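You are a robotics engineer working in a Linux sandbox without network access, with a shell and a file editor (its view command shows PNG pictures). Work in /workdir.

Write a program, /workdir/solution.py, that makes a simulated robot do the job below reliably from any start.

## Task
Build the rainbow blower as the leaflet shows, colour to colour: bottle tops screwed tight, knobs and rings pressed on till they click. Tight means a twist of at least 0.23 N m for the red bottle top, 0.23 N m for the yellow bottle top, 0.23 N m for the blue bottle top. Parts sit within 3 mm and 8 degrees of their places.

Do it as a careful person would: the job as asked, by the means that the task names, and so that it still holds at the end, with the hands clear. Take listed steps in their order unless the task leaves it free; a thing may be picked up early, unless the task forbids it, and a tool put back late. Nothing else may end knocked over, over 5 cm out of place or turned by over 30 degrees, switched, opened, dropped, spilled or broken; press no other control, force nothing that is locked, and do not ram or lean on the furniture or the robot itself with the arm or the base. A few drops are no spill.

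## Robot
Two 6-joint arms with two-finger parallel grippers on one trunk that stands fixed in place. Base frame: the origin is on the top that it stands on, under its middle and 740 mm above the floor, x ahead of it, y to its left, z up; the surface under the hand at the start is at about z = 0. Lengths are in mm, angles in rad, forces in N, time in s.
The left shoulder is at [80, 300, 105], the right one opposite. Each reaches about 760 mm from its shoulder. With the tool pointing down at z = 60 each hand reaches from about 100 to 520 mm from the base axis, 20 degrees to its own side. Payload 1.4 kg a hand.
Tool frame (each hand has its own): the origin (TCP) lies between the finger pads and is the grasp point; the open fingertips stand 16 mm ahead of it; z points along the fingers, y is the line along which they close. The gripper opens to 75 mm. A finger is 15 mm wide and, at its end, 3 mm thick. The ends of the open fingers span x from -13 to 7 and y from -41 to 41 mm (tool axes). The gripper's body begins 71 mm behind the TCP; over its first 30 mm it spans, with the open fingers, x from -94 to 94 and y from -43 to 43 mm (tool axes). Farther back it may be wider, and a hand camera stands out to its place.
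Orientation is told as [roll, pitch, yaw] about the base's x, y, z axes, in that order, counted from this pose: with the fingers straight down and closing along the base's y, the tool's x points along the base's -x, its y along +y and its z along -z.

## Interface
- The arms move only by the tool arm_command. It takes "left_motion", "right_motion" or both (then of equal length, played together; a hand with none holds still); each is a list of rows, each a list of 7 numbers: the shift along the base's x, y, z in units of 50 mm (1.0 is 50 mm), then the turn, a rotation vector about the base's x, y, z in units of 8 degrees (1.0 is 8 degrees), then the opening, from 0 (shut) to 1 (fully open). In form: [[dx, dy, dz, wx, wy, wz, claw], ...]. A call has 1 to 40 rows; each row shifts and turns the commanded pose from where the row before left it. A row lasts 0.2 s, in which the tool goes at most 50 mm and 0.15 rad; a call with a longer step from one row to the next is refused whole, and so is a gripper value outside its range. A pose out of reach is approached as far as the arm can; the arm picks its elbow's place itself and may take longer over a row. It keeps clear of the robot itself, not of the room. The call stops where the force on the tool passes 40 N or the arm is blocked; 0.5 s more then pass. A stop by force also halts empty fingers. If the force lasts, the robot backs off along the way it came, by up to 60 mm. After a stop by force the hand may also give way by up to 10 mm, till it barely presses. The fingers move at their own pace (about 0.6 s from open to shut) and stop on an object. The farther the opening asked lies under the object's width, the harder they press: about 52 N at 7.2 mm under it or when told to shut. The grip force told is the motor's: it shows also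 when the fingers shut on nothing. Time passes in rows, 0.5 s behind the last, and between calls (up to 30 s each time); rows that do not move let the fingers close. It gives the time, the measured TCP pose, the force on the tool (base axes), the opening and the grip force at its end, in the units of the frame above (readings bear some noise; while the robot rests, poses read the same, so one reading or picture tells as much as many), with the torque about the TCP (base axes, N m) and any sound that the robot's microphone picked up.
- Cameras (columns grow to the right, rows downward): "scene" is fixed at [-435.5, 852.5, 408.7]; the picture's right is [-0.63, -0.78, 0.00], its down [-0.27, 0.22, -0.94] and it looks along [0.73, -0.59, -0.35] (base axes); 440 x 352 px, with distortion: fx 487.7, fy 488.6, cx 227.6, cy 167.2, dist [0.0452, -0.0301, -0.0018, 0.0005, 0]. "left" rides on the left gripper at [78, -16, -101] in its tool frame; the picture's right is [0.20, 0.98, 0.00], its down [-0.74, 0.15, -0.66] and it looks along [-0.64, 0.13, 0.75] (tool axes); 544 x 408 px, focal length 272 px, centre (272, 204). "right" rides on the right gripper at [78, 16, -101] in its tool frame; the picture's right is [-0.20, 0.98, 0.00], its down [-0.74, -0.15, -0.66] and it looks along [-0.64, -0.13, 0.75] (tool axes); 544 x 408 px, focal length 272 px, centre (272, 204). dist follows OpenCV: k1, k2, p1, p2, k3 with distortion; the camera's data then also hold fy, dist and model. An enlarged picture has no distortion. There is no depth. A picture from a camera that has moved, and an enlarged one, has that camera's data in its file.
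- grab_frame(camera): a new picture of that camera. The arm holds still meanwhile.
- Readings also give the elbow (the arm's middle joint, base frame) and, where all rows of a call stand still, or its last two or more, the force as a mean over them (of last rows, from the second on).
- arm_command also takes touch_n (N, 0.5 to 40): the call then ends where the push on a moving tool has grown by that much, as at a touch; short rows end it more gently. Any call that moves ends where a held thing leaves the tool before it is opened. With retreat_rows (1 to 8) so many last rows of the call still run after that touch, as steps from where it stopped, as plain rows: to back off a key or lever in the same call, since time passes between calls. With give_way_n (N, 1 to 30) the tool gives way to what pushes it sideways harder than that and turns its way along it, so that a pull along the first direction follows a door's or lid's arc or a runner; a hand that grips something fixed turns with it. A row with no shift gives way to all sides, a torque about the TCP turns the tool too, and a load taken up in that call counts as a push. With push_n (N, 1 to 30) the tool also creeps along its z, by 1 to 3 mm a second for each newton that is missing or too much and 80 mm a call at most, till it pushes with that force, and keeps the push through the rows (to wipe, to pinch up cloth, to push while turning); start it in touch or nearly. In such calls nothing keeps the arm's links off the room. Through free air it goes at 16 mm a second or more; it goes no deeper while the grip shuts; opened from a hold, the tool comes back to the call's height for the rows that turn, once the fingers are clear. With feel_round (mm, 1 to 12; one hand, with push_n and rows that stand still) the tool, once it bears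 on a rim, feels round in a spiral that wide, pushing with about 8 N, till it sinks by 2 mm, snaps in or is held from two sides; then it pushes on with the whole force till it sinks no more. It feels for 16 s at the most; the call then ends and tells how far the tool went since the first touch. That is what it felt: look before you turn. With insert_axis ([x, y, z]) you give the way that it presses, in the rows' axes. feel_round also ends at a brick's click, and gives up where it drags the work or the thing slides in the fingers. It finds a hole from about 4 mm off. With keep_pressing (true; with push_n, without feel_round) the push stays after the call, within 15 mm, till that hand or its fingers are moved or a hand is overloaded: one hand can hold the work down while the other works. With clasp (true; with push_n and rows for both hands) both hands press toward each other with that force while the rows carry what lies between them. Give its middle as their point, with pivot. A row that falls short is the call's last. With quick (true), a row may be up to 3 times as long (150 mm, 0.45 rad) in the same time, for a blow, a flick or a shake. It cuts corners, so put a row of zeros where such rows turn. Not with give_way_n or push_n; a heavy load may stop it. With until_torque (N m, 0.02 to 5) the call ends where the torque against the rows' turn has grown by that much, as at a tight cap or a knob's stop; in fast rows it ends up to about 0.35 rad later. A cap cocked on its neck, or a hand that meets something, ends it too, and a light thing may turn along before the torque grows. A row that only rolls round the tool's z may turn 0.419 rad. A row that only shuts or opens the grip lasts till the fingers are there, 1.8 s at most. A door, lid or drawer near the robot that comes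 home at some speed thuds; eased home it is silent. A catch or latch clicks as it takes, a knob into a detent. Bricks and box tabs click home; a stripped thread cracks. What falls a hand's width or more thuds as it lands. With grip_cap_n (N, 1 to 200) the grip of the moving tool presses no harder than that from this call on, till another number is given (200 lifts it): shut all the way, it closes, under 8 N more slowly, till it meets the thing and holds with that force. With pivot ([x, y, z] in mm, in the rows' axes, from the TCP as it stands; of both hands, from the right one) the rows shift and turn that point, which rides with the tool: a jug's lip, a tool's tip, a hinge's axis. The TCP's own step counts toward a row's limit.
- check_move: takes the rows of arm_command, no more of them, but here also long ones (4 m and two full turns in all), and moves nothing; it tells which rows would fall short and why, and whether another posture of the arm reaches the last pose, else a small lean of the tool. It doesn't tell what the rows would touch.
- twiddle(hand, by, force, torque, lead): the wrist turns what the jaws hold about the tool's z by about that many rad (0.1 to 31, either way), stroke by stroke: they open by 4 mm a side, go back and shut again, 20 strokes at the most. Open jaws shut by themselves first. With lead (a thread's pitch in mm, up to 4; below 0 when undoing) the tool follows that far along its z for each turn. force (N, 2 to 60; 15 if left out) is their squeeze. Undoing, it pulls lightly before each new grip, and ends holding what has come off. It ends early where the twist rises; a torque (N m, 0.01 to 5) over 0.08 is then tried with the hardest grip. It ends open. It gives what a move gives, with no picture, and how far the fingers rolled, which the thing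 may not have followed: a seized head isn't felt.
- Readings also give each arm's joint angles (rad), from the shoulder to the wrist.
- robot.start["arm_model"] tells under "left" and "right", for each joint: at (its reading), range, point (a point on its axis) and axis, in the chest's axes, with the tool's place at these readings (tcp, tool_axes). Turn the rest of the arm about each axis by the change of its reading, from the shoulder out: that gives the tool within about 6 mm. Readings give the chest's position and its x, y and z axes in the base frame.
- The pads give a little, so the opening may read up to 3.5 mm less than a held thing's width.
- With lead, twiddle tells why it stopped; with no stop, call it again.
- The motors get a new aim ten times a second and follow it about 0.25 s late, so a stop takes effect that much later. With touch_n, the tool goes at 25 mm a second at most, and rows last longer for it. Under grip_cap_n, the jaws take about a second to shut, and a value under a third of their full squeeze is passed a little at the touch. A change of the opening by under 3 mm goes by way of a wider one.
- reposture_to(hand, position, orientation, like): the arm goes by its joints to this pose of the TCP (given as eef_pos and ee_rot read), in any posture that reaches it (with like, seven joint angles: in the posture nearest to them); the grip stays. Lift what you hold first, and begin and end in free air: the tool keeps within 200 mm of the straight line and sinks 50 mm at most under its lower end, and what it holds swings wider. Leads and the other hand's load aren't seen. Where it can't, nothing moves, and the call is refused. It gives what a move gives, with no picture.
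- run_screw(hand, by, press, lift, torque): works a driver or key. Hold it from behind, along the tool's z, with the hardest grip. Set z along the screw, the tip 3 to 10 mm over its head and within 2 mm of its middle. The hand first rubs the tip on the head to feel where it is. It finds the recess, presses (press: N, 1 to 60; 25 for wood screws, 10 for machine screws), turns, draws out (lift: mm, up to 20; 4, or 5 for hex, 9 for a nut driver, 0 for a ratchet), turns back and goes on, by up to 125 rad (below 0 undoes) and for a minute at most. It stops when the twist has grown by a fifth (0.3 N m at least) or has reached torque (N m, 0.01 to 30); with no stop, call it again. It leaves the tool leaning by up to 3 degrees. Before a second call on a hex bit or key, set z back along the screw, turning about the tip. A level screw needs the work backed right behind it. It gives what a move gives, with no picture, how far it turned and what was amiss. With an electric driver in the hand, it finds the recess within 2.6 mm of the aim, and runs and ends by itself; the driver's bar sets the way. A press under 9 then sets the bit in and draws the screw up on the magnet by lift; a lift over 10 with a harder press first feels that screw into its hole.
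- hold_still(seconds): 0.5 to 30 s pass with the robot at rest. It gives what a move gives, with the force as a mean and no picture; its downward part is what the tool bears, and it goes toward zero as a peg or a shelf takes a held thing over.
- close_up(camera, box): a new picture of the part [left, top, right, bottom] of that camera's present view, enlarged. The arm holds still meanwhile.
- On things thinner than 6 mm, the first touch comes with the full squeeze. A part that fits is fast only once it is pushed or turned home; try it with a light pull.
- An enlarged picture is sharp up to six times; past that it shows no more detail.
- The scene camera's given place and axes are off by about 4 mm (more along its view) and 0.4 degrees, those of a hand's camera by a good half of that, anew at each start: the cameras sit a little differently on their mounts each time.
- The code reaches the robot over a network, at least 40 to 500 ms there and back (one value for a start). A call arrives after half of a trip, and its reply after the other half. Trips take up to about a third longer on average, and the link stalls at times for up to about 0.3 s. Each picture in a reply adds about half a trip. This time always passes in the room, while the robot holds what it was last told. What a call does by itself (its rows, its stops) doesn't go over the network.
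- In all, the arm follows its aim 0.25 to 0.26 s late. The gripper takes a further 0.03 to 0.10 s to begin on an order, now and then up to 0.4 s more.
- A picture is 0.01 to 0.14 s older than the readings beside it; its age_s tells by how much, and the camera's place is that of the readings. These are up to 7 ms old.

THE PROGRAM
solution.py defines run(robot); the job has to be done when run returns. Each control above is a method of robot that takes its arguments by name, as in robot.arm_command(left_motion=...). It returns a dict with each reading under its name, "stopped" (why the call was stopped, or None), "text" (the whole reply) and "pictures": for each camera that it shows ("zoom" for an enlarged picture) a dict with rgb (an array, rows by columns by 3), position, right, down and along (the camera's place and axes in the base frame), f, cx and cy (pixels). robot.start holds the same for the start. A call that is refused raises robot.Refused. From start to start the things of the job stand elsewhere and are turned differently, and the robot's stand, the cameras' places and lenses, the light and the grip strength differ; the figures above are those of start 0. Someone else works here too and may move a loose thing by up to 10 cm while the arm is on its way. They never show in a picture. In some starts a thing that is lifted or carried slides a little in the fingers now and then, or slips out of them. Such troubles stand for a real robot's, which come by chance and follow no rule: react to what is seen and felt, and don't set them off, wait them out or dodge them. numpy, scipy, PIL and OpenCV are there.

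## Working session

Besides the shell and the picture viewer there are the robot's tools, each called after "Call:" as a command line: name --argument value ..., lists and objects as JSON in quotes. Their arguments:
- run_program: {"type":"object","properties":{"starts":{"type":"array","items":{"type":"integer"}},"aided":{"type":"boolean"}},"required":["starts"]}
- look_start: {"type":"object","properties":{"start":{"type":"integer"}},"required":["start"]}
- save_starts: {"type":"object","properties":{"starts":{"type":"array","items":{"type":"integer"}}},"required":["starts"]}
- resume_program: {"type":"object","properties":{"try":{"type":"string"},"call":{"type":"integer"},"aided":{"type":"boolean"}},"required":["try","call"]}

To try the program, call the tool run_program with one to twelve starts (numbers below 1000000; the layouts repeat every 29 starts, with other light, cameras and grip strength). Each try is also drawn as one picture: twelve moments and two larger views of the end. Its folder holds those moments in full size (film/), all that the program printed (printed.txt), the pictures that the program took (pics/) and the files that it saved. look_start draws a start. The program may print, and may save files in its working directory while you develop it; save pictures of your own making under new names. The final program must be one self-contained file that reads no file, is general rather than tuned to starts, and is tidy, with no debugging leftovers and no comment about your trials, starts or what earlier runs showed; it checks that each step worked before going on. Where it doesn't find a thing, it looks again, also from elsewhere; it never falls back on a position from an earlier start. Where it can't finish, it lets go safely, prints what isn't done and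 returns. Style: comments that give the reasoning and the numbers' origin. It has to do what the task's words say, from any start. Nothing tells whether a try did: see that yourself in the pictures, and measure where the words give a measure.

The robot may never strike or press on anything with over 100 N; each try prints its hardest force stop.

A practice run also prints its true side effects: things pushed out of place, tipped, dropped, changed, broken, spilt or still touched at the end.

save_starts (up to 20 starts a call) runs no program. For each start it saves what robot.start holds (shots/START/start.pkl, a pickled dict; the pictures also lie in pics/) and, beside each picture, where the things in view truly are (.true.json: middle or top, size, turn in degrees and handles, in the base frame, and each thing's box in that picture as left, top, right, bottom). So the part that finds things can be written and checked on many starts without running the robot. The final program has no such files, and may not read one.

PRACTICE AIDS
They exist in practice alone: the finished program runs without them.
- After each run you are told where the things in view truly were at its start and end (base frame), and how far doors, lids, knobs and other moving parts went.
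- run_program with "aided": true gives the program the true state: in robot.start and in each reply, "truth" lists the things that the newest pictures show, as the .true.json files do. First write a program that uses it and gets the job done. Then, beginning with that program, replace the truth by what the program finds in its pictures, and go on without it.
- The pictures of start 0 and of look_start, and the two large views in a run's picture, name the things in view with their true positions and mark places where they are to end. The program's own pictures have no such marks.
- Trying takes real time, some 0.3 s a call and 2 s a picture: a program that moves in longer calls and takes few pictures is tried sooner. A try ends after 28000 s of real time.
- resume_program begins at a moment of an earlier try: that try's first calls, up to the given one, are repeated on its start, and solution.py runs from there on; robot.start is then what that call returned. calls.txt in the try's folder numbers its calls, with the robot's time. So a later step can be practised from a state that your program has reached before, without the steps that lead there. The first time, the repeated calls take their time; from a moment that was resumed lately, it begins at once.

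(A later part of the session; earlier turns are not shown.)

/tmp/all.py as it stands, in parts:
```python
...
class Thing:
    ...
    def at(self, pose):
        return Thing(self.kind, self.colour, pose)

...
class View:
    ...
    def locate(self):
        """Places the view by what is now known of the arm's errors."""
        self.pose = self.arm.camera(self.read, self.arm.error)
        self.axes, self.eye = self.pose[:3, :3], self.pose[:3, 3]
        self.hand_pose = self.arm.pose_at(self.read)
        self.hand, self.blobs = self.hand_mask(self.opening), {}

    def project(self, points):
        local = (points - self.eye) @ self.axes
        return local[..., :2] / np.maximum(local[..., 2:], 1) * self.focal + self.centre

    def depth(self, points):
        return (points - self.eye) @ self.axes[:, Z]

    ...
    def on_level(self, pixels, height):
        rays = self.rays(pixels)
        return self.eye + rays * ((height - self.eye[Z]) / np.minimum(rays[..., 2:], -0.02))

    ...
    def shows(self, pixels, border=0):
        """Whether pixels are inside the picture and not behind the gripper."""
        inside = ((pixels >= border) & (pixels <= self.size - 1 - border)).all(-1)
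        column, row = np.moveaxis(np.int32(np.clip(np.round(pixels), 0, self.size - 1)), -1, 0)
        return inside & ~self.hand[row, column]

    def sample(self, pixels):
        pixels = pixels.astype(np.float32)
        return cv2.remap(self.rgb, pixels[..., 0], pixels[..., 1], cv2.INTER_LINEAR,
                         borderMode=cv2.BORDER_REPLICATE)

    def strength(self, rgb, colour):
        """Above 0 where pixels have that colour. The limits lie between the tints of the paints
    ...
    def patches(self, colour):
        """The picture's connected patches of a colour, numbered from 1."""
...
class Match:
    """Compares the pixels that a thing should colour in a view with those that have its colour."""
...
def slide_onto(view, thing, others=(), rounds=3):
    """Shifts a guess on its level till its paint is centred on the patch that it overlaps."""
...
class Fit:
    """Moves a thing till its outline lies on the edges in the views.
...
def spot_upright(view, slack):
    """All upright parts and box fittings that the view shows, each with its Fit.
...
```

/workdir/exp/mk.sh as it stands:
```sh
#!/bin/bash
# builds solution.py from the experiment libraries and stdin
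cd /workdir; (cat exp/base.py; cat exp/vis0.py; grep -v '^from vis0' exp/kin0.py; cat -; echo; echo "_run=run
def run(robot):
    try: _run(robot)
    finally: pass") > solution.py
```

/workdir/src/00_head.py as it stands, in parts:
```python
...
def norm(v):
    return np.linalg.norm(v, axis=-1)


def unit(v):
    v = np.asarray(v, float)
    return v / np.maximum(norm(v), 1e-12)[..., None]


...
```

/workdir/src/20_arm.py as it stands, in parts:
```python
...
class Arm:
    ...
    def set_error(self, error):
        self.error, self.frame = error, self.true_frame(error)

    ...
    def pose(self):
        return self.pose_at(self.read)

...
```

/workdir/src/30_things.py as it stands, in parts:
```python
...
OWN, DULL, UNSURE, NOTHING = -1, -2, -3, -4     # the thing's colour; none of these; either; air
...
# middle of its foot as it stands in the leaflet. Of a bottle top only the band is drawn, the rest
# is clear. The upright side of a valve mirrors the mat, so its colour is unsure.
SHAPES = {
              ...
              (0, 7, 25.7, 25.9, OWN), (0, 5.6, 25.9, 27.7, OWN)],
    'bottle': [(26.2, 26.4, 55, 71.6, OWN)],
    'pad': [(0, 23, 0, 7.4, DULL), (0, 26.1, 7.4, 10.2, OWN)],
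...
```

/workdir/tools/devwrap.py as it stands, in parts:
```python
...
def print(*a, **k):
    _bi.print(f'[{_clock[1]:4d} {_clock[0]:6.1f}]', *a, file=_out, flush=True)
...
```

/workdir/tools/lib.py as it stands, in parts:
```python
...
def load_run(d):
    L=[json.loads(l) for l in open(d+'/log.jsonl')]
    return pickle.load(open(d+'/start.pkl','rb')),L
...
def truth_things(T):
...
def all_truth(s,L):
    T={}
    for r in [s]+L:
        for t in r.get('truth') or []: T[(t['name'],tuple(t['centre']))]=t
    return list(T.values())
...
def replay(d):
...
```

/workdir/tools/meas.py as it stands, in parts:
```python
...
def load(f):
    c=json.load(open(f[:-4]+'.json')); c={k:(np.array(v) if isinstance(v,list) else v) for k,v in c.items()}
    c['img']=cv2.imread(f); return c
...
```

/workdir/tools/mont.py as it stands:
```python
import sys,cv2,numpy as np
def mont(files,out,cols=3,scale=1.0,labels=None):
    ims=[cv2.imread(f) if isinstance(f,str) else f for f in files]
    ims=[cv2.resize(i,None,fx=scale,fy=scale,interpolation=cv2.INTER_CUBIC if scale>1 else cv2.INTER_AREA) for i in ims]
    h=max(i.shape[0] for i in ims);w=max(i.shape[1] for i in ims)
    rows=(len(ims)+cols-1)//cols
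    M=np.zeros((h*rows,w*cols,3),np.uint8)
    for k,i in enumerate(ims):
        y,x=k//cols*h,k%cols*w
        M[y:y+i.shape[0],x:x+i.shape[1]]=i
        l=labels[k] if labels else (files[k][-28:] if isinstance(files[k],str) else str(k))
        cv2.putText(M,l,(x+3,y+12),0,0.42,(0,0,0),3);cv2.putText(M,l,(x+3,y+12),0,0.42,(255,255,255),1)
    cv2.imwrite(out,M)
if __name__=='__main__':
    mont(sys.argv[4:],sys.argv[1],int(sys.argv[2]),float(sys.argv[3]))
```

```bash
cd /workdir && cat src/50_world.py src/60_plan.py
```

```text
# ---------------------------------------------------------------------------------------------
# The map, and the arms' reading errors
# ---------------------------------------------------------------------------------------------

# From one pose to the next a joint's play (most in the first and last) changes its error by:
JOINT_PLAY = np.array([0.17, 0.08, 0.08, 0.1, 0.1, 0.2]) * DEG
KINDS = ('knob', 'valve', 'bottle', 'pad', 'ring')           # in the leaflet's order


class Mark:
    """Something that stood upright and still through several views: x, y, z and heading."""

    def __init__(self, thing):
        self.state = np.r_[thing.place[:2], 0., heading(thing.pose)]
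        self.height_doubt = 5. if thing.kind == 'bottle' else 0.2     # it may stand in the holder

    @property
    def pose(self):
        return shift(*self.state[:3]) @ about(Z, self.state[3])


def add_sighting(view, mark, thing, fit, offset=np.eye(4)):
    """Keeps a fitted pose in the camera's frame, where later corrections don't change it."""
    turn = np.kron(np.eye(2), view.axes)
    doubt = np.linalg.inv(turn.T @ fit.certainty @ turn + np.diag([1e-4] * 3 + [1.] * 3))
    doubt += np.diag([0.3, 0.3, 0.6, 0.1 * DEG, 0.1 * DEG, 0.1 * DEG]) ** 2     # the shapes' own error
    view.sightings.append((mark, offset, inverse(view.pose) @ thing.pose,
                           np.linalg.cholesky(np.linalg.inv(doubt)).T))


def calibrate(arms, views, tolerances=(4, 4)):
    """Finds the reading errors and the marks' places with which all sightings agree best.

    tolerances: for each round, how many mm a sighting may be off and still count half."""
    views = [view for view in views if view.sightings]
    marks = list({id(s[0]): s[0] for view in views for s in view.sightings}.values())
    size = len(ERROR_SIZE)
    first = {id(item): size * i for i, item in enumerate(arms)}
    first.update({id(mark): size * len(arms) + 4 * i for i, mark in enumerate(marks)})
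    prior = 1 / np.concatenate([ERROR_SIZE] * len(arms) + [[1e3, 1e3, m.height_doubt, 10] for m in marks]) ** 2
    trials = np.vstack([np.zeros(size), np.diag(ERROR_SIZE) / 100])
    for tolerance in tolerances:
        matrix = np.diag(prior)
        vector = -prior * np.concatenate([arm.error for arm in arms] + [m.state * [0, 0, 1, 0] for m in marks])
        for view in views:
            cameras = view.arm.camera(view.read, view.arm.error + trials)
            camera, sway = cameras[0], gap(cameras[0], cameras[1:]).T / (ERROR_SIZE / 100)
            turn = np.kron(np.eye(2), camera[:3, :3])
            slopes, misses, plays = [], [], []
            for mark, offset, local, root in view.sightings:
                seen, due = camera @ local, mark.pose @ offset
                miss, way = gap(seen, due), seen[:3, 3] - camera[:3, 3]
                whiten = root @ turn.T / np.hypot(1, norm(np.cross(miss[:3], unit(way))) / tolerance) ** 2
                lever = np.eye(6)
                lever[:3, 3:] = np.cross(way, np.eye(3))
                slope = np.zeros((6, len(prior)))
                a, m = first[id(view.arm)], first[id(mark)]
                slope[:, a:a + size] = lever @ sway
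                slope[:3, m:m + 3] = -np.eye(3)
                slope[:, m + 3] = -np.r_[np.cross([0, 0, 1], due[:3, 3] - mark.state[:3]), 0, 0, 1]
                slopes.append(whiten @ slope)
                misses.append(whiten @ miss)
                plays.append(whiten @ lever @ sway[:, :6] * JOINT_PLAY)
            slope, play = np.vstack(slopes), np.vstack(plays)
            weighted = np.linalg.solve(np.eye(len(play)) + play @ play.T, slope).T
            matrix += weighted @ slope
            vector += weighted @ np.concatenate(misses)
        step = np.linalg.solve(matrix, vector)
        for arm in arms:
            arm.set_error(arm.error + step[first[id(arm)]:][:size])
        for mark in marks:
            mark.state = mark.state + step[first[id(mark)]:][:4]


def groups(spots, radius):
    """Sorts (view, thing, fit) entries into groups that lie together, the best attested first."""
    def worth(group):
        return sum(fit.support ** 3 * min(fit.count, 60) for _, _, fit in group)
    spots, result = list(spots), []
    while spots:
        group = max(([s for s in spots if norm((s[1].place - seed[1].place)[:2]) < radius]
                     for seed in spots), key=worth)
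        spots = [s for s in spots if s not in group]
        result.append(group)
    return result


def middle_of(group):
    return np.median([thing.place for _, thing, _ in group], axis=0)


def box_through(places, radius):
    """The box pose that suits most of the fittings found, {(fitting, colour): place}, or None."""
    model = np.array([on_box(*key)[:2, 3] for key in places])
    seen = np.array([place[:2] for place in places.values()])
    best, most = None, 2.
    for i in range(len(seen)):
        for j in range(i):
            (a, b), (c, d) = seen[i] - seen[j], model[i] - model[j]
            pose = about(Z, np.arctan2(b, a) - np.arctan2(d, c))
            pose[:2, 3] = (seen[i] + seen[j] - pose[:2, :2] @ (model[i] + model[j])) / 2
            votes = (1 / (1 + (norm(model @ pose[:2, :2].T + pose[:2, 3] - seen) / radius) ** 4)).sum()
            if votes > most:
                best, most = pose, votes
    return best


class Solid:
    """A block (three half sizes) or an upright drum (radius and half height) to keep clear of."""

    def __init__(self, pose, half):
        self.pose, self.half = pose, np.array(half, float)

    def distance(self, points):
        local = abs((points - self.pose[:3, 3]) @ self.pose[:3, :3])
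        if len(self.half) == 2:
            local = np.stack([np.hypot(local[..., X], local[..., Y]), local[..., Z]], -1)
        beyond = local - self.half
        return norm(np.maximum(beyond, 0)) + np.minimum(beyond.max(-1), 0)


def solids_of(thing):
    if thing.kind == 'box':
        nipple = Solid(thing.pose @ shift(BOX_HALF[X] + 10, BOX_MIDDLE[Y], 16), (10, 5, 5))
        return [Solid(thing.pose @ shift(*BOX_MIDDLE), BOX_HALF), nipple] + [
            Solid(thing.pose @ on_box(fitting, colour) @ shift(z=7), (radius, 7))
            for fitting, radius in (('socket', 18.3), ('spindle', 4)) for colour in (RED, YELLOW, BLUE)]
    radius, height = BULK[thing.kind]
    if thing.kind == 'bottle':             # neck, shoulder and body
        return [Solid(thing.pose @ shift(z=z), half)
                for z, half in ((12, (14.5, 12)), (34, (21, 10)), (62, (radius, 22)))]
    return [Solid(thing.pose @ shift(z=height / 2), (radius, height / 2))]


class World:
    """Both arms and everything on the table."""

    def __init__(self, robot):
        self.robot = robot
        self.arms = [Arm(robot, side) for side in FOOT]
        self.views = []                    # the whole pictures that serve the calibration
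        self.box, self.parts, self.furniture = None, [], []

    @property
    def things(self):
        return [self.box, *self.parts] if self.box else []

    def look(self, arm):
        return View(arm, self.robot.grab_frame(camera=arm.side)['pictures'][arm.side])

    def enlarge(self, view, point, across):
        """A close-up, that many mm across, around a point that the view shows."""
        size = view.size * np.clip(across * view.focal / view.depth(point) / view.size[1], 1 / 5, 0.9)
        corner = np.clip(view.project(point) - size / 2, 0, view.size - size)
        box = [int(v) for v in (*corner, *(corner + size))]
        return View(view.arm, self.robot.close_up(camera=view.arm.side, box=box)['pictures']['zoom'], view)

    def recalibrate(self, tolerances=(3,)):
        calibrate(self.arms, self.views, tolerances)

    def map_parts(self, rounds):
        """Finds box and upright parts in the views, and calibrates the arms by them.

        Each round names how far heights and places may still be wrong."""
        for slack, radius in rounds:
            spots = {}
            for view in self.views:
                view.sightings = []
                for thing, fit in spot_upright(view, slack):
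                    spots.setdefault((thing.kind, thing.colour), []).append((view, thing, fit))
            found = {key: groups(entries, radius) for key, entries in spots.items()}
            pose = box_through({key: middle_of(found[key][0]) for key in found if key[0] not in KINDS},
                               radius / 2)
            if pose is None:
                raise Trouble('the air box was not seen')
            self.box, self.parts = Thing('box', None, pose), []
            self.box.mark = Mark(self.box)
            for key, candidates in found.items():
                for group in candidates[:3 if key[0] == 'valve' else 1]:
                    if key[0] in KINDS:
                        part = Thing(*key, shift(*middle_of(group)))
                        part.mark = Mark(part)
                        self.parts.append(part)
                    for view, thing, fit in group:
                        if key[0] in KINDS:
                            add_sighting(view, part.mark, thing, fit)
                        else:
                            thing.pose = thing.pose @ about(Z, heading(pose) - heading(thing.pose))
                            add_sighting(view, self.box.mark, thing, fit, on_box(*key))
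            self.recalibrate(np.geomspace(radius * 0.7, 3, 4))
            for view in self.views:
                view.locate()
            for thing in self.things:
                thing.pose = thing.mark.pose

    def map_furniture(self):
        """Finds the table's sides, the leaflet and the wooden holder in a plan of the views."""
        cell = 4.
        plan = np.moveaxis(np.mgrid[-80:840:cell, -1000:1000:cell], 0, -1)

        def share(test, height):
            points = np.dstack([plan, np.full(plan.shape[:2], height)])
            seen, passed = np.zeros((2,) + plan.shape[:2])
            for view in self.views:
                pixels = view.project(points)
                shown = view.shows(pixels) & (view.depth(points) > 50) & (norm(points - view.eye) < 750)
                rgb = view.sample(pixels)
                seen += shown
                passed += shown & test(*tints(rgb), rgb[..., 0] / view.mat)
            return passed / np.maximum(seen, 1)

        def tidy(mask, width):
            return cv2.morphologyEx(np.uint8(mask), cv2.MORPH_OPEN, np.ones((width, width), np.uint8))

        self.mat = tidy(share(lambda a, b, _: (a < -0.13) & (a > -0.35) & (abs(b) < 0.12), 0.) > 0.24, 3)
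        self.mat_plan = plan
        sides = plan[0, self.mat.sum(0) * cell > 150, Y]
        self.sides = sides.min(), sides.max()
        self.furniture = [Solid(shift(400, y, 0), (900, 100, 900)) for y in (sides.min() - 100, sides.max() + 100)]
        # The leaflet's foot is where the mat gives way to paper; above it the sheet leans back.
        paper = share(lambda a, b, bright: (a > -0.1) & (a < 0.2) & (abs(b) < 0.3) & (bright > 0.9), 0.) > 0.5
        hidden = tidy(cv2.morphologyEx(np.uint8(paper), cv2.MORPH_CLOSE, np.ones((9, 9), np.uint8))
                      & (self.mat == 0) & (plan[..., X] > 450), 7)
        foot = np.array([plan[row, column] for column, row in enumerate(hidden.argmax(0))
                         if 0 < plan[row, column, X] < 700 and sides.min() + 50 < plan[row, column, Y] < sides.max() - 50])
        if len(foot) > 25:
            lines = [(slope, np.median(foot[:, X] - slope * foot[:, Y])) for slope in np.arange(-0.3, 0.3, 0.01)]
            on_line = [abs(foot[:, X] - slope * foot[:, Y] - x) < 6 for slope, x in lines]
            best = max(range(len(lines)), key=lambda i: on_line[i].sum())
            (slope, x), ends = lines[best], np.percentile(foot[on_line[best], Y], [2, 98])
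            self.furniture.append(Solid(shift(x + slope * ends.mean(), ends.mean()) @ about(Z, -np.arctan(slope))
                                        @ about(Y, 15 * DEG) @ shift(60, 0, 130), (62, np.ptp(ends) / 2 + 20, 155)))
        wood = share(lambda a, b, _: (a > 0.15) & (a < 0.7) & (b < -0.25) & (b > -1) & (b > -2.6 * a), 21.) > 0.55
        wood = tidy(cv2.morphologyEx(np.uint8(wood), cv2.MORPH_CLOSE, np.ones((7, 7), np.uint8)), 5)
        count, numbers = cv2.connectedComponents(wood)
        for number in range(1, count):
            (x, y), size, turn = cv2.minAreaRect(np.float32(plan[numbers == number]))
            if 120 < max(size) < 320 and min(size) < 100 and x > 0 and sides.min() < y < sides.max():
                self.furniture.append(Solid(shift(x, y, 10.5) @ about(Z, turn * DEG),
                                            (size[0] / 2 + 2, size[1] / 2 + 2, 10.5)))

    def solids(self, without=()):
        pole = Solid(shift(z=300), (50, 300))
        return [pole, *self.furniture] + [solid for thing in self.things if thing not in without
                                          for solid in solids_of(thing)]


# ---------------------------------------------------------------------------------------------
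# Planning
# ---------------------------------------------------------------------------------------------

# The arm as balls (x, y, z, radius) in the frames of its links; a finger's y counts from its pad.
FINGER_BALLS = np.array([(x, radius - 0.5, z, radius) for z, radius, along in (
    (-14, 2, (-5, -1, 3)), (-6, 2.8, (-4, 4, 11)), (4, 3.5, (-4, 8, 20)), (15, 5, (-2, 14, 30)),
    (30, 7.5, (0, 22, 44)), (44, 10, (3, 33, 62)), (60, 12.5, (5, 30, 56, 82))) for x in along], float)
HAND_BALLS = np.array([(x, y, 74, 18) for x in (12, 45, 78) for y in (-28, 0, 28)]
                      + [(44, 0, z, 32) for z in (105, 140, 175)] + [(-15, 0, 112, 14)], float)
LINK_BALLS = (np.array([(0, 0, z, 42) for z in (50, 105, 160, 215, 264)], float),
              np.array([(0, 0, z, 40) for z in (50, 105, 160, 210, 252)], float),
              np.array([(25, 0, -30, 36), (60, 0, -62, 40)], float))
TRANSIT_ROOM = 22.       # a moving arm sways and cuts corners by a centimetre or so


def upright(side, swing, reach, height, lean, roll):
    """Joints for a wrist at that swing, reach and height, with the fingers leaning outward."""
    return joints_for(side, shift(*FOOT[side]) @ about(Z, swing) @ shift(reach, 0, height)
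                      @ about(Y, -np.asarray(lean)) @ about(Z, roll) @ shift(*-WRIST))


def balls(arm, joints, opening, load=None):
    """Centres and radii of the balls that make up the arm: fingers first, upper arm last."""
    upper, fore, pitch, _, hand = arm.links_at(joints)
    finger = FINGER_BALLS + [0, opening / 2, 0, 0]
    side = np.sign(arm.mount[Y, 3])
    riders = [finger, finger * [1, -1, 1, 1], HAND_BALLS, [(-84, 17 * side, 108, 22), (-48, 9 * side, 110, 14)]]
    if load is not None:
        riders.append(load)
    groups_ = ((hand, np.vstack(riders)), (pitch, LINK_BALLS[2]), (fore, LINK_BALLS[1]), (upper, LINK_BALLS[0]))
    return (np.concatenate([apply(link, group[:, :3]) for link, group in groups_], -2),
            np.concatenate([group[:, 3] for _, group in groups_]))


def load_balls(arm):
    """The held part as balls in the hand frame."""
    if arm.held is None:
        return None
    radius, height = BULK[arm.held.kind]
    if 2 * radius < 1.5 * height:
        size, centres = radius, [(0, 0, z) for z in np.linspace(radius * 0.6, height - radius * 0.6, 3)]
    else:
        size = height / 2 + 2
        centres = [(np.cos(a) * (radius - size + 2), np.sin(a) * (radius - size + 2), height / 2)
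                   for a in np.arange(8) * np.pi / 4]
    return np.c_[apply(arm.grasp, np.array(centres)), np.full(len(centres), size)]


class Planner:
    def __init__(self, world):
        self.world = world
        self.random = np.random.default_rng(0)

    def room(self, arm, joints, opening, without=(), loaded=False, table=0.):
        """The arm's least distance from everything, for each row of joint angles.

        table: how many mm more than they are the fingers count as being above what's under them."""
        centres, radii = balls(arm, joints, opening, load_balls(arm) if loaded else None)
        fingers = np.arange(len(radii)) < 2 * len(FINGER_BALLS)
        raised = centres + np.outer(fingers, [0, 0, table])
        room = raised[..., Z].copy()
        low, high = centres.min((0, 1)) - 90, centres.max((0, 1)) + 90
        for solid in self.world.solids((*without, arm.held)):
            middle = solid.pose[:3, 3]
            if norm(np.clip(middle, low, high) - middle) < norm(solid.half):
                room = np.minimum(room, solid.distance(raised))
        # The hand against its own arm, then the whole arm against the other one.
        own = len(radii) - sum(map(len, LINK_BALLS))
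        for side, part in ((arm.side, slice(own)), (self.other(arm).side, slice(None))):
            stand = Solid(shift(*FOOT[side][:2], 75), (52, 75))
            room[:, part] = np.minimum(room[:, part], stand.distance(centres[:, part]))
        upper = norm(centres[:, :own, None] - centres[:, None, -5:]) - radii[-5:]
        room[:, :own] = np.minimum(room[:, :own], upper.min(-1))
        other = self.other(arm)
        theirs, their_radii = balls(other, other.read, other.opening)
        theirs, their_radii = theirs[their_radii > 12], their_radii[their_radii > 12] + 10
        for centre, radius in zip(theirs, their_radii):
            if ((centre > low) & (centre < high)).all():
                room = np.minimum(room, norm(centres - centre) - radius)
        return (room - radii).min(-1)

    def other(self, arm):
        return next(other for other in self.world.arms if other is not arm)

    def route(self, arm, goal):
        """Corners in joint space from where the arm is to the goal, clear of everything.

        The shortest way through lifted ends and random upright poses is checked leg by leg; a
        leg that is too tight is made dearer, till the shortest way needs no more checks."""
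        opening = max(arm.opening, arm.claw * FULL_OPENING)
        ends = np.array([arm.read, goal])
        end_poses = arm.pose_at(ends)
        end_room = self.room(arm, ends, opening, loaded=True)
        lifted = arm.joints_at(shift(z=np.array([25, 50, 80, 110, 150]))[:, None] @ end_poses).reshape(-1, 6)
        low = [ends[:, 0].min() - 0.3, 200, 270, 0, max(ends[:, 5].min() - 0.6, -1.9)]
        high = [ends[:, 0].max() + 0.3, 470, 440, 0.6, min(ends[:, 5].max() + 0.6, 1.9)]
        stops = np.vstack([lifted, upright(arm.side, *self.random.uniform(low, high, (150, 5)).T)])
        stops = np.vstack([ends, stops[joint_room(stops) > 0.03]])
        stops = stops[np.r_[True, True, self.room(arm, stops[2:], opening, loaded=True) > min(8, *end_room)]]
        cost = norm((stops[:, None] - stops) * [400, 350, 300, 220, 200, 130]) + 50
        checked = np.eye(len(stops), dtype=bool)
        for _ in range(300):
            before = dijkstra(cost, indices=1, return_predecessors=True)[1]
            path = [0]
            while path[-1] != 1:
                path.append(before[path[-1]])
            legs = [(a, b) for a, b in zip(path, path[1:]) if not checked[a, b]]
            if not legs:
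                if sum(cost[a, b] for a, b in zip(path, path[1:])) < 1e5:
                    return list(stops[path[1:]])
                break
            for a, b in legs:
                way = np.linspace(stops[a], stops[b], int(cost[a, b] / 12) + 2)
                away = norm(arm.pose_at(way)[:, None, :3, 3] - end_poses[:, :3, 3])
                wanted = np.minimum(TRANSIT_ROOM, (end_room - 1 + 0.25 * away).min(-1))
                room = self.room(arm, way, opening, loaded=True)
                short = max(0, (wanted - room).max())
                cost[a, b] = cost[b, a] = cost[a, b] + 5 * short ** 2 + 1e5 * (room < np.minimum(wanted, 6)).any()
                checked[a, b] = checked[b, a] = True
        raise Trouble(f'the {arm.side} arm has no free way')

    def stances(self, arm, pose, grasp, opening, without, lifts):
        """Rates the ways to have a part at a pose, all round its axis: (hand poses, costs).

        grasp: the part's pose in the hand frame. lifts: heights above the pose to be clear at."""
        turns = np.arange(-180, 180, 7.5) * DEG
        hands = pose @ about(Z, turns) @ inverse(grasp)
        joints = arm.joints_at(shift(z=np.array(lifts))[:, None] @ hands)
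        slack = joint_room(joints).min(0)
        cost = np.full(len(turns), np.inf)
        fit = slack > 0.04
        if fit.any():
            room = self.room(arm, joints[:, fit].reshape(-1, 6), opening, without, table=8.)
            room = room.reshape(len(lifts), -1).min(0)
            cost[fit] = (np.where(room > 1, 12 / np.clip(room, 1, 14), np.inf) + 0.15 / np.minimum(slack[fit], 0.25)
                         + 0.6 * joints[0, fit, 5] ** 2 + 0.5 * joints[0, fit, 0] ** 2)
        return hands, cost
```

```bash
cd /workdir && cat tools/mk.sh tools/devwrap.py tools/lib.py exp/e1.py exp/surv.py
```

```text
#!/bin/bash
# dev build: modules (+ optional experiment file) + logging wrapper
cd /workdir; cat src/*.py $1 tools/devwrap.py > solution.py; python3 -c "import ast;ast.parse(open('solution.py').read())"; wc -l solution.py


# ---- development only: log every call, and the program's prints, to files ----
import json as _json, time as _time, builtins as _bi, traceback as _tb
_log = None
_clock = [0., 0]
def print(*a, **k):
    _bi.print(f'[{_clock[1]:4d} {_clock[0]:6.1f}]', *a, file=_out, flush=True)
def note(*a):
    print('  .', *[np.round(x, 2).tolist() if isinstance(x, np.ndarray) else round(x, 2) if isinstance(x, float) else x for x in a])
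class _Proxy:
    def __init__(s, r):
        s._r = r; s.start = r.start; s.Refused = r.Refused; s.truth = {}
        s._f = open('log.jsonl', 'w')
    def __getattr__(s, name):
        def call(**k):
            t = _time.time(); r = getattr(s._r, name)(**k); _clock[1] += 1
            _clock[0] = r.get('time_s', _clock[0])
            d = {a: b for a, b in r.items() if a not in ('pictures',)}
            d['pics'] = {c: {a: b for a, b in p.items() if a != 'rgb'} for c, p in (r.get('pictures') or {}).items()}
            for c, p in (r.get('pictures') or {}).items():
                cv2.imwrite(f'p{_clock[1]:04d}.png', np.ascontiguousarray(p['rgb'][..., ::-1]))
            d.update(call=name, n=_clock[1], real=_time.time() - t, args=k)
            s._f.write(_json.dumps(d, default=lambda o: o.tolist()) + '\n'); s._f.flush()
            if 'truth' in r: s.truth = r['truth']
            return r
        return call
_run = run
def run(robot):
    global _out
    _out = open('out.txt', 'w')
    import pickle
    pickle.dump(robot.start, open('start.pkl', 'wb'))
    t = _time.time(); c = _time.process_time()
    try:
        _run(_Proxy(robot))
    except Exception:
        print(_tb.format_exc()); _bi.print(_tb.format_exc()[-600:])
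    _bi.print('real %.0f cpu %.0f sim %.0f calls %d' % (_time.time() - t, _time.process_time() - c, *_clock))
import glob,json,pickle,sys
sys.path.insert(0,'/workdir/tools')
exec(compile(''.join(open(f).read() for f in sorted(glob.glob('/workdir/src/*.py'))),'/tmp/all.py','exec'))
open('/tmp/all.py','w').write(''.join(open(f).read() for f in sorted(glob.glob('/workdir/src/*.py'))))
from mont import mont
np.set_printoptions(precision=2,suppress=True,linewidth=170)
def note(*a): print('  .', *[np.round(x, 2).tolist() if isinstance(x, np.ndarray) else round(x, 2) if isinstance(x, float) else x for x in a])
class Fake:
    def __init__(s,start): s.start=start
def load_run(d):
    L=[json.loads(l) for l in open(d+'/log.jsonl')]
    return pickle.load(open(d+'/start.pkl','rb')),L
def picture(d,r):
    p=dict(list(r['pics'].values())[0]);p['rgb']=cv2.imread(f"{d}/p{r['n']:04d}.png")[...,::-1];return p
KIND={'tap knob':'knob','check valve':'valve','bottle top':'bottle','terry pad':'pad','clamp ring':'ring'}
def truth_things(T):
    out=[]
    for t in T:
        n=t['name'];c=np.array(t['centre'])
        if n=='air box':
            out.append(Thing('box',None,shift(c[0],c[1],0)@about(Z,t['yaw']*DEG)@shift(-10,22,0)));continue
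        for k,v in KIND.items():
            if n.endswith(k):
                th=Thing(v,COLOUR_NAMES.index(n.split()[0]) if v!='valve' else WHITE,shift(c[0],c[1],t['foot_top_z'][0]));th.t=t;out.append(th)
    return out
def all_truth(s,L):
    T={}
    for r in [s]+L:
        for t in r.get('truth') or []: T[(t['name'],tuple(t['centre']))]=t
    return list(T.values())
def draw(view,things,k=1,others=None):
    im=cv2.resize(np.uint8(np.clip(view.rgb[...,::-1],0,255)),None,fx=k,fy=k,interpolation=cv2.INTER_CUBIC)
    cv2.drawContours(im,cv2.findContours(cv2.resize(np.uint8(view.hand),None,fx=k,fy=k),cv2.RETR_LIST,cv2.CHAIN_APPROX_SIMPLE)[0],-1,(255,0,255),1)
    for t in things:
        P=outline(view,t,view.near(t,things if others is None else others))[0]
        for u in view.project(apply(t.pose,P)): cv2.circle(im,tuple(np.int32((u+.5)*k)),0 if k<2 else 1,(0,255,0),-1)
        if len(P): cv2.putText(im,t.kind,tuple(np.int32(view.project(t.place)*k)),0,.4,(255,255,255))
    return im
def replay(d):
    s,L=load_run(d);A={k:Arm(Fake(s),k) for k in FOOT};V=[];whole={}
    for r in L:
        if 'left_eef_pos' in r:
            for a in A.values(): a.take_readings(r)
        if r['call'] in('grab_frame','close_up'):
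            side=r['args']['camera']
            v=View(A[side],picture(d,r),whole[side] if r['call']=='close_up' else None);v.n=r['n'];v.truth=r.get('truth');V.append(v)
            if r['call']=='grab_frame': whole[side]=v
    return s,L,A,V
def mk(side,sw,r,z,lean,roll):
    sg=1 if side=='left' else -1
    return joints_for(side,shift(*FOOT[side])@about(Z,sg*sw*DEG)@shift(r,0,z)@about(Y,-lean*DEG)@about(Z,sg*roll*DEG)@shift(*-WRIST))
S=[(0,410,350,20,0),(0,380,335,8,50),(0,290,330,0,105),(-50,290,330,0,100),(-50,410,350,18,45),(-50,340,325,0,-10),(-50,300,330,0,-100),(-10,280,330,0,-100),(-20,380,355,12,-45),(0,220,330,0,0)]
O=[(35,340,325,0,10),(45,260,330,0,80),(0,220,330,0,0)]
def run(robot):
    A={k:Arm(robot,k) for k in FOOT}
    ys=np.mean([t['centre'][1] for t in robot.start['truth'] if t['name']=='air box'] or [0]) if isinstance(robot.start['truth'],list) else 0
    for side,a in A.items():
        a.claw=0.
        for v in S:
            a.travel([mk(side,*v)]);robot.grab_frame(camera=side)
        if (ys if side=='left' else -ys)>-60:
            for v in O:
                a.travel([mk(side,*v)])
                if v[0]: robot.grab_frame(camera=side)
exec(open('/workdir/tools/lib.py').read())
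import time
ims=[]
for st in sys.argv[2:]:
    s,L,A,V=replay('/workdir/runs/011_start'+st);t=time.time()
    for k,(e,m) in pickle.load(open(f'/tmp/true{st}.pkl','rb')).items(): A[k].mount=m.copy();A[k].mount[:3,3]+=e[13:16]
    for v in V: v.locate()
    W=World(Fake(s));W.arms=list(A.values());W.views=V
    W.map_parts(((40,60),(12,20),(6,12)));t1=time.time()-t;W.map_furniture()
    TT=all_truth(s,L);T=truth_things(TT)
    print('start',st,round(t1,1),round(time.time()-t,1),W.sides)
    for a in A.values(): print(a.side,np.r_[a.error[:8]/DEG,a.error[8:11],a.error[11:13]/DEG,a.error[13:16],a.error[16:]/DEG].round(1))
    o=[]
    for t in T:
        c=[p for p in W.things if (p.kind,p.colour)==(t.kind,t.colour)]
        if not c: o.append(f'{t} MISSING');continue
        p=min(c,key=lambda p:norm(p.place-t.place));o.append(f"{t.kind[:3]}{t.colour}:{sum(x[0] is p.mark for v in V for x in v.sightings)} "+','.join(map(str,np.round(p.place-t.place).astype(int)[:2])))
    print('; '.join(o))
    for f in W.furniture[2:]: print('   F',f.pose[:3,3].round(),round(heading(f.pose)/DEG),f.half.round())
    for t in TT:
        if t['name'] in('leaflet','bottle top holder'): print('   T',t['centre'],t['yaw'],t['size'])
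    im=np.dstack([W.mat*90]*3);P=np.dstack([W.mat_plan,np.full(W.mat.shape,3.)])
    for so in W.solids(): im[so.distance(P)<0,2]=255
    ims.append(np.ascontiguousarray(im[::-1,::-1]))
mont(ims,sys.argv[1],3,1)
```

View /workdir/start0/pics/000_scene.png

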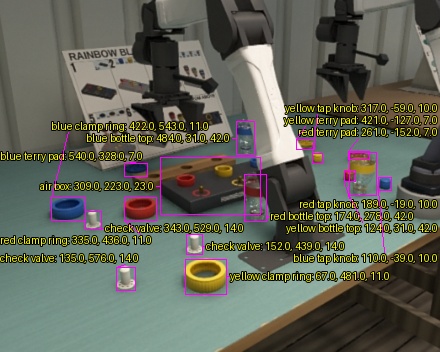

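```bash
cd /workdir && ls; ls runs | head -50; ls runs/011_start0; ls shots; python3 - <<'E'
exec(open('/workdir/tools/lib.py').read())
s,L=load_run('runs/011_start0')
for t in all_truth(s,L): print({k:v for k,v in t.items() if k not in('box',)})
print(L[0]['text'][:900])
E
```

```text
exp
pics
runs
shots
solution.py
src
start0
tools
view
002_start1
003_start6
004_start0
005_start0
007_start6
008_start1
008_start2
008_start3
009_start0
010_start0
011_start0
011_start10
011_start12
011_start15
011_start2
011_start21
011_start3
011_start4
011_start7
011_start8
calls.txt
film
film.png
log.jsonl
out.txt
p0002.png
p0004.png
p0006.png
p0008.png
p0010.png
p0012.png
p0014.png
p0016.png
p0018.png
p0020.png
p0022.png
p0024.png
p0027.png
p0029.png
p0031.png
p0033.png
p0035.png
p0037.png
p0039.png
p0041.png
p0043.png
p0045.png
pics
printed.txt
solution.py
start.pkl
0
1
10
11
12
13
14
15
16
17
18
19
2
20
21
3
4
5
6
7
8
9
{'name': 'air box', 'centre': [309.0, 223.0, 23.0], 'size': [290.0, 120.0, 46.0], 'yaw': -94.0, 'tilt': 0, 'foot_top_z': [0.0, 46.0]}
{'name': 'check valve', 'centre': [152.0, 439.0, 14.0], 'size': [27.0, 27.0, 28.0], 'yaw': -10.0, 'tilt': 0, 'foot_top_z': [0.0, 28.0]}
{'name': 'red terry pad', 'centre': [261.0, -152.0, 7.0], 'size': [52.0, 52.0, 13.0], 'yaw': 54.0, 'tilt': 0, 'foot_top_z': [0.0, 13.0]}
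{'name': 'check valve', 'centre': [135.0, 576.0, 14.0], 'size': [27.0, 27.0, 28.0], 'yaw': 124.0, 'tilt': 0, 'foot_top_z': [0.0, 28.0]}
{'name': 'yellow terry pad', 'centre': [421.0, -127.0, 7.0], 'size': [52.0, 52.0, 13.0], 'yaw': -45.0, 'tilt': 0, 'foot_top_z': [0.0, 13.0]}
{'name': 'check valve', 'centre': [343.0, 529.0, 14.0], 'size': [27.0, 27.0, 28.0], 'yaw': 175.0, 'tilt': 0, 'foot_top_z': [0.0, 28.0]}
{'name': 'blue terry pad', 'centre': [540.0, 328.0, 7.0], 'size': [52.0, 52.0, 13.0], 'yaw': 107.0, 'tilt': 0, 'foot_top_z': [0.0, 13.0]}
{'name': 'red tap knob', 'centre': [189.0, -19.0, 10.0], 'size': [24.0, 24.0, 20.0], 'yaw': -176.0, 'tilt': 0, 'foot_top_z': [0.0, 20.0]}
{'name': 'red bottle top', 'centre': [174.0, 278.0, 42.0], 'size': [53.0, 53.0, 84.0], 'yaw': -159.0, 'tilt': 0, 'foot_top_z': [0.0, 84.0]}
{'name': 'red clamp ring', 'centre': [335.0, 436.0, 11.0], 'size': [60.0, 60.0, 21.0], 'yaw': -141.0, 'tilt': 0, 'foot_top_z': [0.0, 21.0]}
{'name': 'yellow tap knob', 'centre': [317.0, -59.0, 10.0], 'size': [24.0, 24.0, 20.0], 'yaw': -84.0, 'tilt': 0, 'foot_top_z': [0.0, 20.0]}
{'name': 'yellow bottle top', 'centre': [124.0, 31.0, 42.0], 'size': [53.0, 53.0, 84.0], 'yaw': 133.0, 'tilt': 0, 'foot_top_z': [0.0, 84.0]}
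{'name': 'yellow clamp ring', 'centre': [67.0, 481.0, 11.0], 'size': [60.0, 60.0, 21.0], 'yaw': 15.0, 'tilt': 0, 'foot_top_z': [0.0, 21.0]}
{'name': 'blue tap knob', 'centre': [110.0, -39.0, 10.0], 'size': [24.0, 24.0, 20.0], 'yaw': 144.0, 'tilt': 0, 'foot_top_z': [0.0, 20.0]}
{'name': 'blue bottle top', 'centre': [484.0, 31.0, 42.0], 'size': [53.0, 53.0, 84.0], 'yaw': 80.0, 'tilt': 0, 'foot_top_z': [0.0, 84.0]}
{'name': 'blue clamp ring', 'centre': [422.0, 543.0, 11.0], 'size': [60.0, 60.0, 21.0], 'yaw': 27.0, 'tilt': 0, 'foot_top_z': [0.0, 21.0]}
time_s: 1.4
left_eef_pos: [483.3, 298.7, 179.9]
left_ee_rot: [-0.005, -0.349, 0.005]
left_force: [-4.9, 1.1, -2.3]
left_torque: [-0.01, -0.07, 0.06]
left_opening: 0.0
left_gripper_force: 40.3
left_joint angles: [0.002, 0.49, 0.0, 0.986, 1.318, 1.567, 0.005]
left_elbow: [204.2, 300.5, 339.7]
right_eef_pos: [395.5, -295.8, 122.2]
right_ee_rot: [0.007, 0.035, 0.0]
right_force: [-0.6, -0.2, 0.1]
right_torque: [-0.02, -0.02, -0.01]
right_opening: 74.7
right_gripper_force: 0.1
right_joint angles: [0.009, 0.457, 0.0, 1.279, 1.442, 1.564, 0.009]
right_elbow: [197.2, -295.6, 339.5]
left joints allow a turn about the tool's z of: [2.094, -2.094]
chest position: [-0.1, -0.0, 104.9]
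chest axes: [[1.0, 0.0, 0.0], [0.0, 1.0, 0.0], [0.0, 0.0, 1.0]]
```

```bash
cd /workdir && cat tools/mont.py && cat > exp/bot.py <<'E'
exec(open('/workdir/tools/lib.py').read())
ims=[]
for st in sys.argv[2:]:
    s,L,A,V=replay('/workdir/runs/011_start'+st)
    for k,(e,m) in pickle.load(open(f'/tmp/true{st}.pkl','rb')).items(): A[k].mount=m.copy();A[k].set_error(e)
    for v in V: v.locate()
    for t in truth_things(all_truth(s,L)):
        if t.kind!='bottle': continue
        c=sorted([v for v in V if v.depth(t.place)>50 and v.shows(v.project(t.paint_middle),25)],key=lambda v:norm(v.eye-t.place))
        for v in c[:1]+c[2:3]:
            th=t.at(t.pose.copy());m=slide_onto(v,th);f=Fit([v],th,[],[30,30,3,.01,.01,1]);m=Match(v,th)
            u=v.project(t.place+[0,0,45]);r=60*v.focal/v.depth(t.place+[0,0,45])
            g=np.moveaxis(np.mgrid[-1:1:110j,-1:1:110j][::-1],0,-1)*r+u
            rgb=v.sample(g);a=np.uint8(np.clip(rgb[...,::-1],0,255));b=np.uint8(np.clip(v.strength(rgb,t.colour)*200+100,0,255));b=np.dstack([b,b,b]);b[b[...,0]<100]//=2
            im=np.hstack([a,b]);cv2.putText(im,f'{st} {m.score:.2f} {f.support:.2f}',(2,10),0,.4,(255,255,255));ims.append(im)
mont(ims,sys.argv[1],6,1)
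E
ls /tmp/true*.pkl; python3 exp/bot.py view/a.png 0 3 4 7 10 12 21
```

```text
import sys,cv2,numpy as np
def mont(files,out,cols=3,scale=1.0,labels=None):
    ims=[cv2.imread(f) if isinstance(f,str) else f for f in files]
    ims=[cv2.resize(i,None,fx=scale,fy=scale,interpolation=cv2.INTER_CUBIC if scale>1 else cv2.INTER_AREA) for i in ims]
    h=max(i.shape[0] for i in ims);w=max(i.shape[1] for i in ims)
    rows=(len(ims)+cols-1)//cols
    M=np.zeros((h*rows,w*cols,3),np.uint8)
    for k,i in enumerate(ims):
        y,x=k//cols*h,k%cols*w
        M[y:y+i.shape[0],x:x+i.shape[1]]=i
        l=labels[k] if labels else (files[k][-28:] if isinstance(files[k],str) else str(k))
        cv2.putText(M,l,(x+3,y+12),0,0.42,(0,0,0),3);cv2.putText(M,l,(x+3,y+12),0,0.42,(255,255,255),1)
    cv2.imwrite(out,M)
if __name__=='__main__':
    mont(sys.argv[4:],sys.argv[1],int(sys.argv[2]),float(sys.argv[3]))
/tmp/true0.pkl
/tmp/true10.pkl
/tmp/true12.pkl
/tmp/true15.pkl
/tmp/true21.pkl
/tmp/true3.pkl
/tmp/true4.pkl
/tmp/true7.pkl
/tmp/true8.pkl
```

View /workdir/view/a.png

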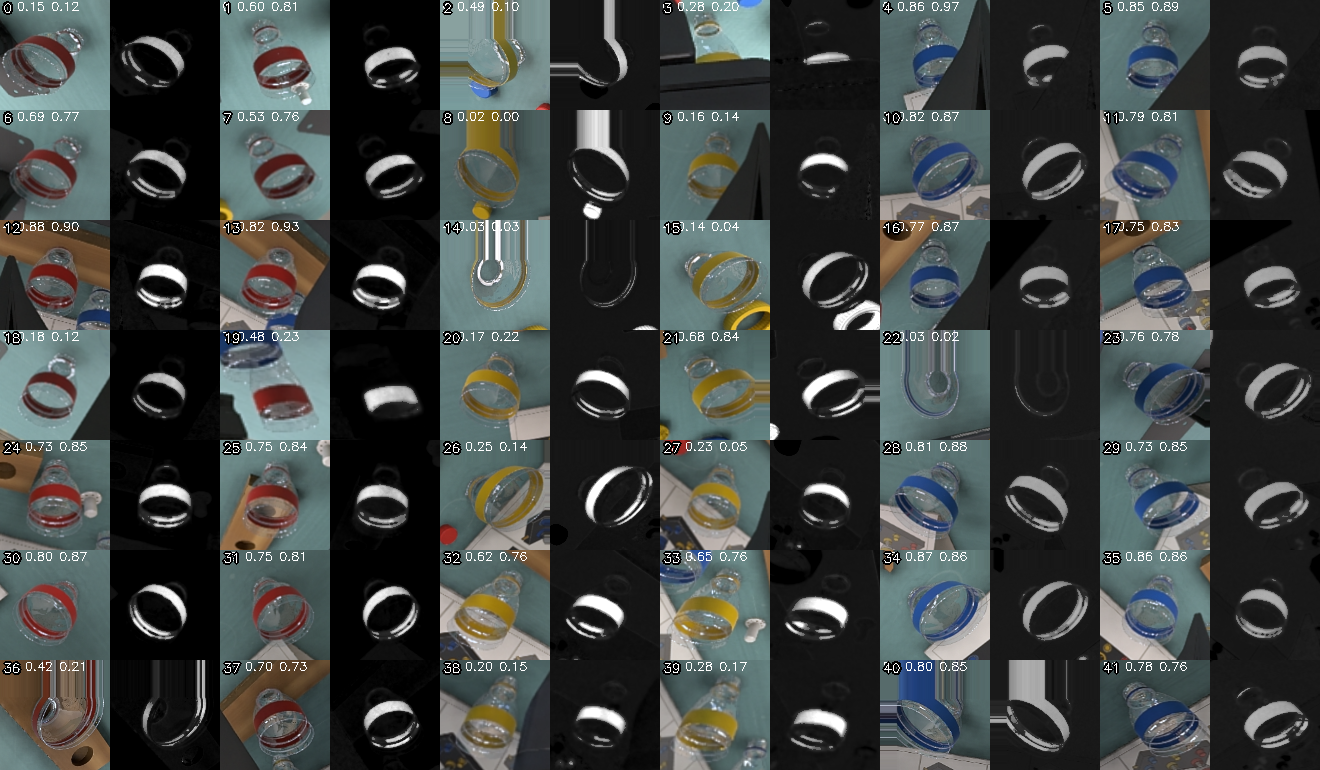

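```bash
cd /workdir && python3 - <<'E'
p='src/30_things.py';s=open(p).read()
s=s.replace("""'bottle': [(26.2, 26.4, 55, 71.6, OWN)],""","""'bottle': [(26.3, 26.4, 55, 71.6, OWN), (26.1, 26.3, 55, 71.6, UNSURE)],""")
s=s.replace("""is clear. The upright side of a valve mirrors the mat, so its colour is unsure.""","""is clear; the band's inside is washed out by the plastic, and a valve's upright side mirrors the
# mat, so their colours are unsure.""")
open(p,'w').write(s)
E
python3 exp/surv.py view/a.png 0 3 4 7 10 12 21 2>&1 | grep -v '^left\|^right\|^   [FT]'
```

```text
start 0 19.5 20.1 (np.float64(-452.0), np.float64(948.0))
boxNone:30 0,-1; val3:4 -3,0; pad0:6 0,-1; val3:1 -5,-1; pad1:9 2,0; val3:3 -2,1; pad2:5 0,2; kno0:3 0,-1; bot0:3 -1,-1; rin0:3 -2,0; kno1:10 1,-1; bot1:1 0,-2; rin1:2 -4,0; kno2:4 -1,-2; bot2:8 1,1; rin2:4 -2,3
start 3 18.6 19.2 (np.float64(-856.0), np.float64(548.0))
boxNone:43 0,-1; val3:9 0,0; pad0:5 0,-2; val3:6 -1,-1; pad1:6 0,-2; val3:7 -1,0; pad2:4 0,-2; bot0:1 0,-2; rin0:8 0,0; kno1:3 2,-3; bot1:1 0,0; rin1:4 0,-1; kno2:4 1,-3; bot2:10 1,-1; rin2:6 0,0; kno0:2 0,-3
start 4 19.2 19.9 (np.float64(-748.0), np.float64(648.0))
boxNone:44 0,0; val3:7 -1,0; pad0:5 -1,-1; val3:3 0,1; pad1:8 -1,-1; val3:9 0,0; pad2:7 0,-2; kno0:6 0,-1; bot0:7 0,-1; rin0:6 0,1; kno1:5 -1,-1; bot1:2 0,-1; rin1:4 -1,0; kno2:9 0,-1; bot2:9 0,0; rin2:5 -1,1
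start 7 16.0 16.7 (np.float64(-956.0), np.float64(456.0))
boxNone:30 0,-2; pad0:5 0,-3; val3:10 0,-1; pad1:4 0,-3; val3:8 1,-1; pad2:3 0,-4; kno0:5 -1,-3; bot0:2 -1,-2; rin0:8 2,-1; kno1:4 -1,-3; bot1:1 1,-4; kno2:1 -1,-1; bot2:5 -1,-2; rin2:10 2,-2; val3:5 -2,0; rin1:5 -1,-2
start 10 19.2 19.9 (np.float64(-804.0), np.float64(600.0))
boxNone:31 0,0; val3:6 1,0; pad0:5 0,-2; val3:4 -1,0; pad1:3 -1,-1; val3:7 0,1; pad2:6 0,-1; kno0:7 0,-1; bot0:6 0,-1; rin0:3 0,2; kno1:8 0,-1; bot1:6 0,0; rin1:8 0,0; kno2:5 -1,0; bot2:11 1,0; rin2:6 0,0
start 12 17.9 18.4 (np.float64(-756.0), np.float64(652.0))
boxNone:36 -1,-2; val3:4 0,0; val3:8 0,-2; pad1:6 1,-3; val3:6 -1,-1; pad2:5 -1,-2; kno0:7 -1,-1; bot0:5 3,0; rin0:4 1,0; kno1:6 -1,-2; bot1:8 0,-3; rin1:8 0,-1; kno2:10 0,-2; bot2:5 2,-4; rin2:6 1,-1; pad0:4 -1,-2
start 21 15.1 15.7 (np.float64(-652.0), np.float64(756.0))
boxNone:24 0,1; val3:7 0,2; pad0:9 1,0; val3:5 1,2; pad1:6 0,0; val3:3 0,1; pad2:5 0,0; kno0:7 0,1; bot0:1 2,9; rin0:4 1,2; kno1:9 1,1; bot1:4 0,0; rin1:6 0,1; kno2:3 0,0; bot2:9 1,0; rin2:4 0,1
```

```bash
cd /workdir && cat > exp/bot2.py <<'E'
exec(open('/workdir/tools/lib.py').read())
ims=[]
for st in sys.argv[2:]:
    s,L,A,V=replay('/workdir/runs/011_start'+st)
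    for k,(e,m) in pickle.load(open(f'/tmp/true{st}.pkl','rb')).items(): A[k].mount=m.copy();A[k].set_error(e)
    for v in V: v.locate()
    for t in truth_things(all_truth(s,L)):
        if t.kind!='bottle' or t.colour==2: continue
        c=sorted([v for v in V if v.depth(t.place)>50 and v.shows(v.project(t.paint_middle),10) and norm(v.eye-t.place)<620],key=lambda v:norm(v.eye-t.place))
        o=[]
        for v in c:
            th=t.at(t.pose.copy());m=slide_onto(v,th);f=Fit([v],th,[],[30,30,3,.01,.01,1]);m=Match(v,th)
            px=np.argwhere(np.isin(v.patches(t.colour),m.numbers))[:,::-1]
            ac=np.ptp(v.on_level(px,63)@unit(np.cross(t.place-v.eye,[0,0,1])))/52.8 if len(px) else 0
            sp=[x.kind for x,_ in spot_upright(v,6) if norm((x.place-t.place)[:2])<15]
            o.append(f'd{norm(v.eye-t.place):.0f} {m.score:.2f} {m.shown:.2f} {f.support:.2f} a{ac:.2f} {sp}')
        print(st,t,t.place,' | '.join(o))
E
python3 exp/bot2.py view/a.png 0 3 7 21
```

```text
0 red bottle top [174. 278.   0.] d344 0.84 1.00 0.96 a0.97 [] | d350 0.86 1.00 0.96 a0.92 [] | d390 0.86 1.00 1.00 a0.94 ['bottle'] | d475 0.91 1.00 1.00 a0.98 ['bottle'] | d513 0.87 1.00 1.00 a0.94 ['bottle']
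0 yellow bottle top [124.  31.   0.] d296 0.92 0.67 0.93 a0.71 [] | d304 0.88 0.97 0.81 a0.96 [] | d527 0.53 0.70 0.67 a0.62 []
3 red bottle top [ 135. -182.    0.] d330 0.86 1.00 0.95 a0.97 [] | d343 0.84 1.00 0.93 a0.92 [] | d397 0.78 1.00 1.00 a0.90 ['bottle']
3 yellow bottle top [ 455. -394.    0.] d279 0.83 0.71 0.93 a0.91 [] | d321 0.91 1.00 0.98 a0.96 [] | d329 0.91 0.89 0.97 a0.82 [] | d334 0.88 1.00 0.99 a0.93 [] | d495 0.91 0.99 1.00 a0.96 ['bottle']
7 red bottle top [ 127. -458.    0.] d345 0.75 1.00 0.92 a0.90 ['bottle'] | d548 0.84 1.00 1.00 a0.93 ['bottle']
7 yellow bottle top [ 510. -413.    0.] d308 0.89 1.00 0.94 a0.93 [] | d359 0.92 1.00 0.82 a0.98 [] | d360 0.89 0.99 0.95 a0.94 [] | d546 0.89 1.00 1.00 a0.95 ['bottle']
21 red bottle top [398.  67.   6.] d275 0.61 0.71 0.79 a0.84 [] | d310 0.88 0.97 0.95 a0.97 [] | d326 0.84 1.00 0.26 a0.98 ['bottle'] | d328 0.87 1.00 0.15 a0.99 ['bottle'] | d339 0.87 1.00 0.90 a0.95 [] | d341 0.93 0.95 0.46 a0.96 [] | d341 0.88 1.00 0.97 a0.99 [] | d435 0.90 1.00 0.74 a1.00 ['bottle', 'bottle']
21 yellow bottle top [526.  -2.   0.] d432 0.87 0.85 1.00 a0.80 ['bottle'] | d434 0.82 0.88 0.96 a0.81 [] | d481 0.91 1.00 0.98 a0.96 ['bottle'] | d486 0.91 1.00 0.98 a0.95 ['bottle']
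```

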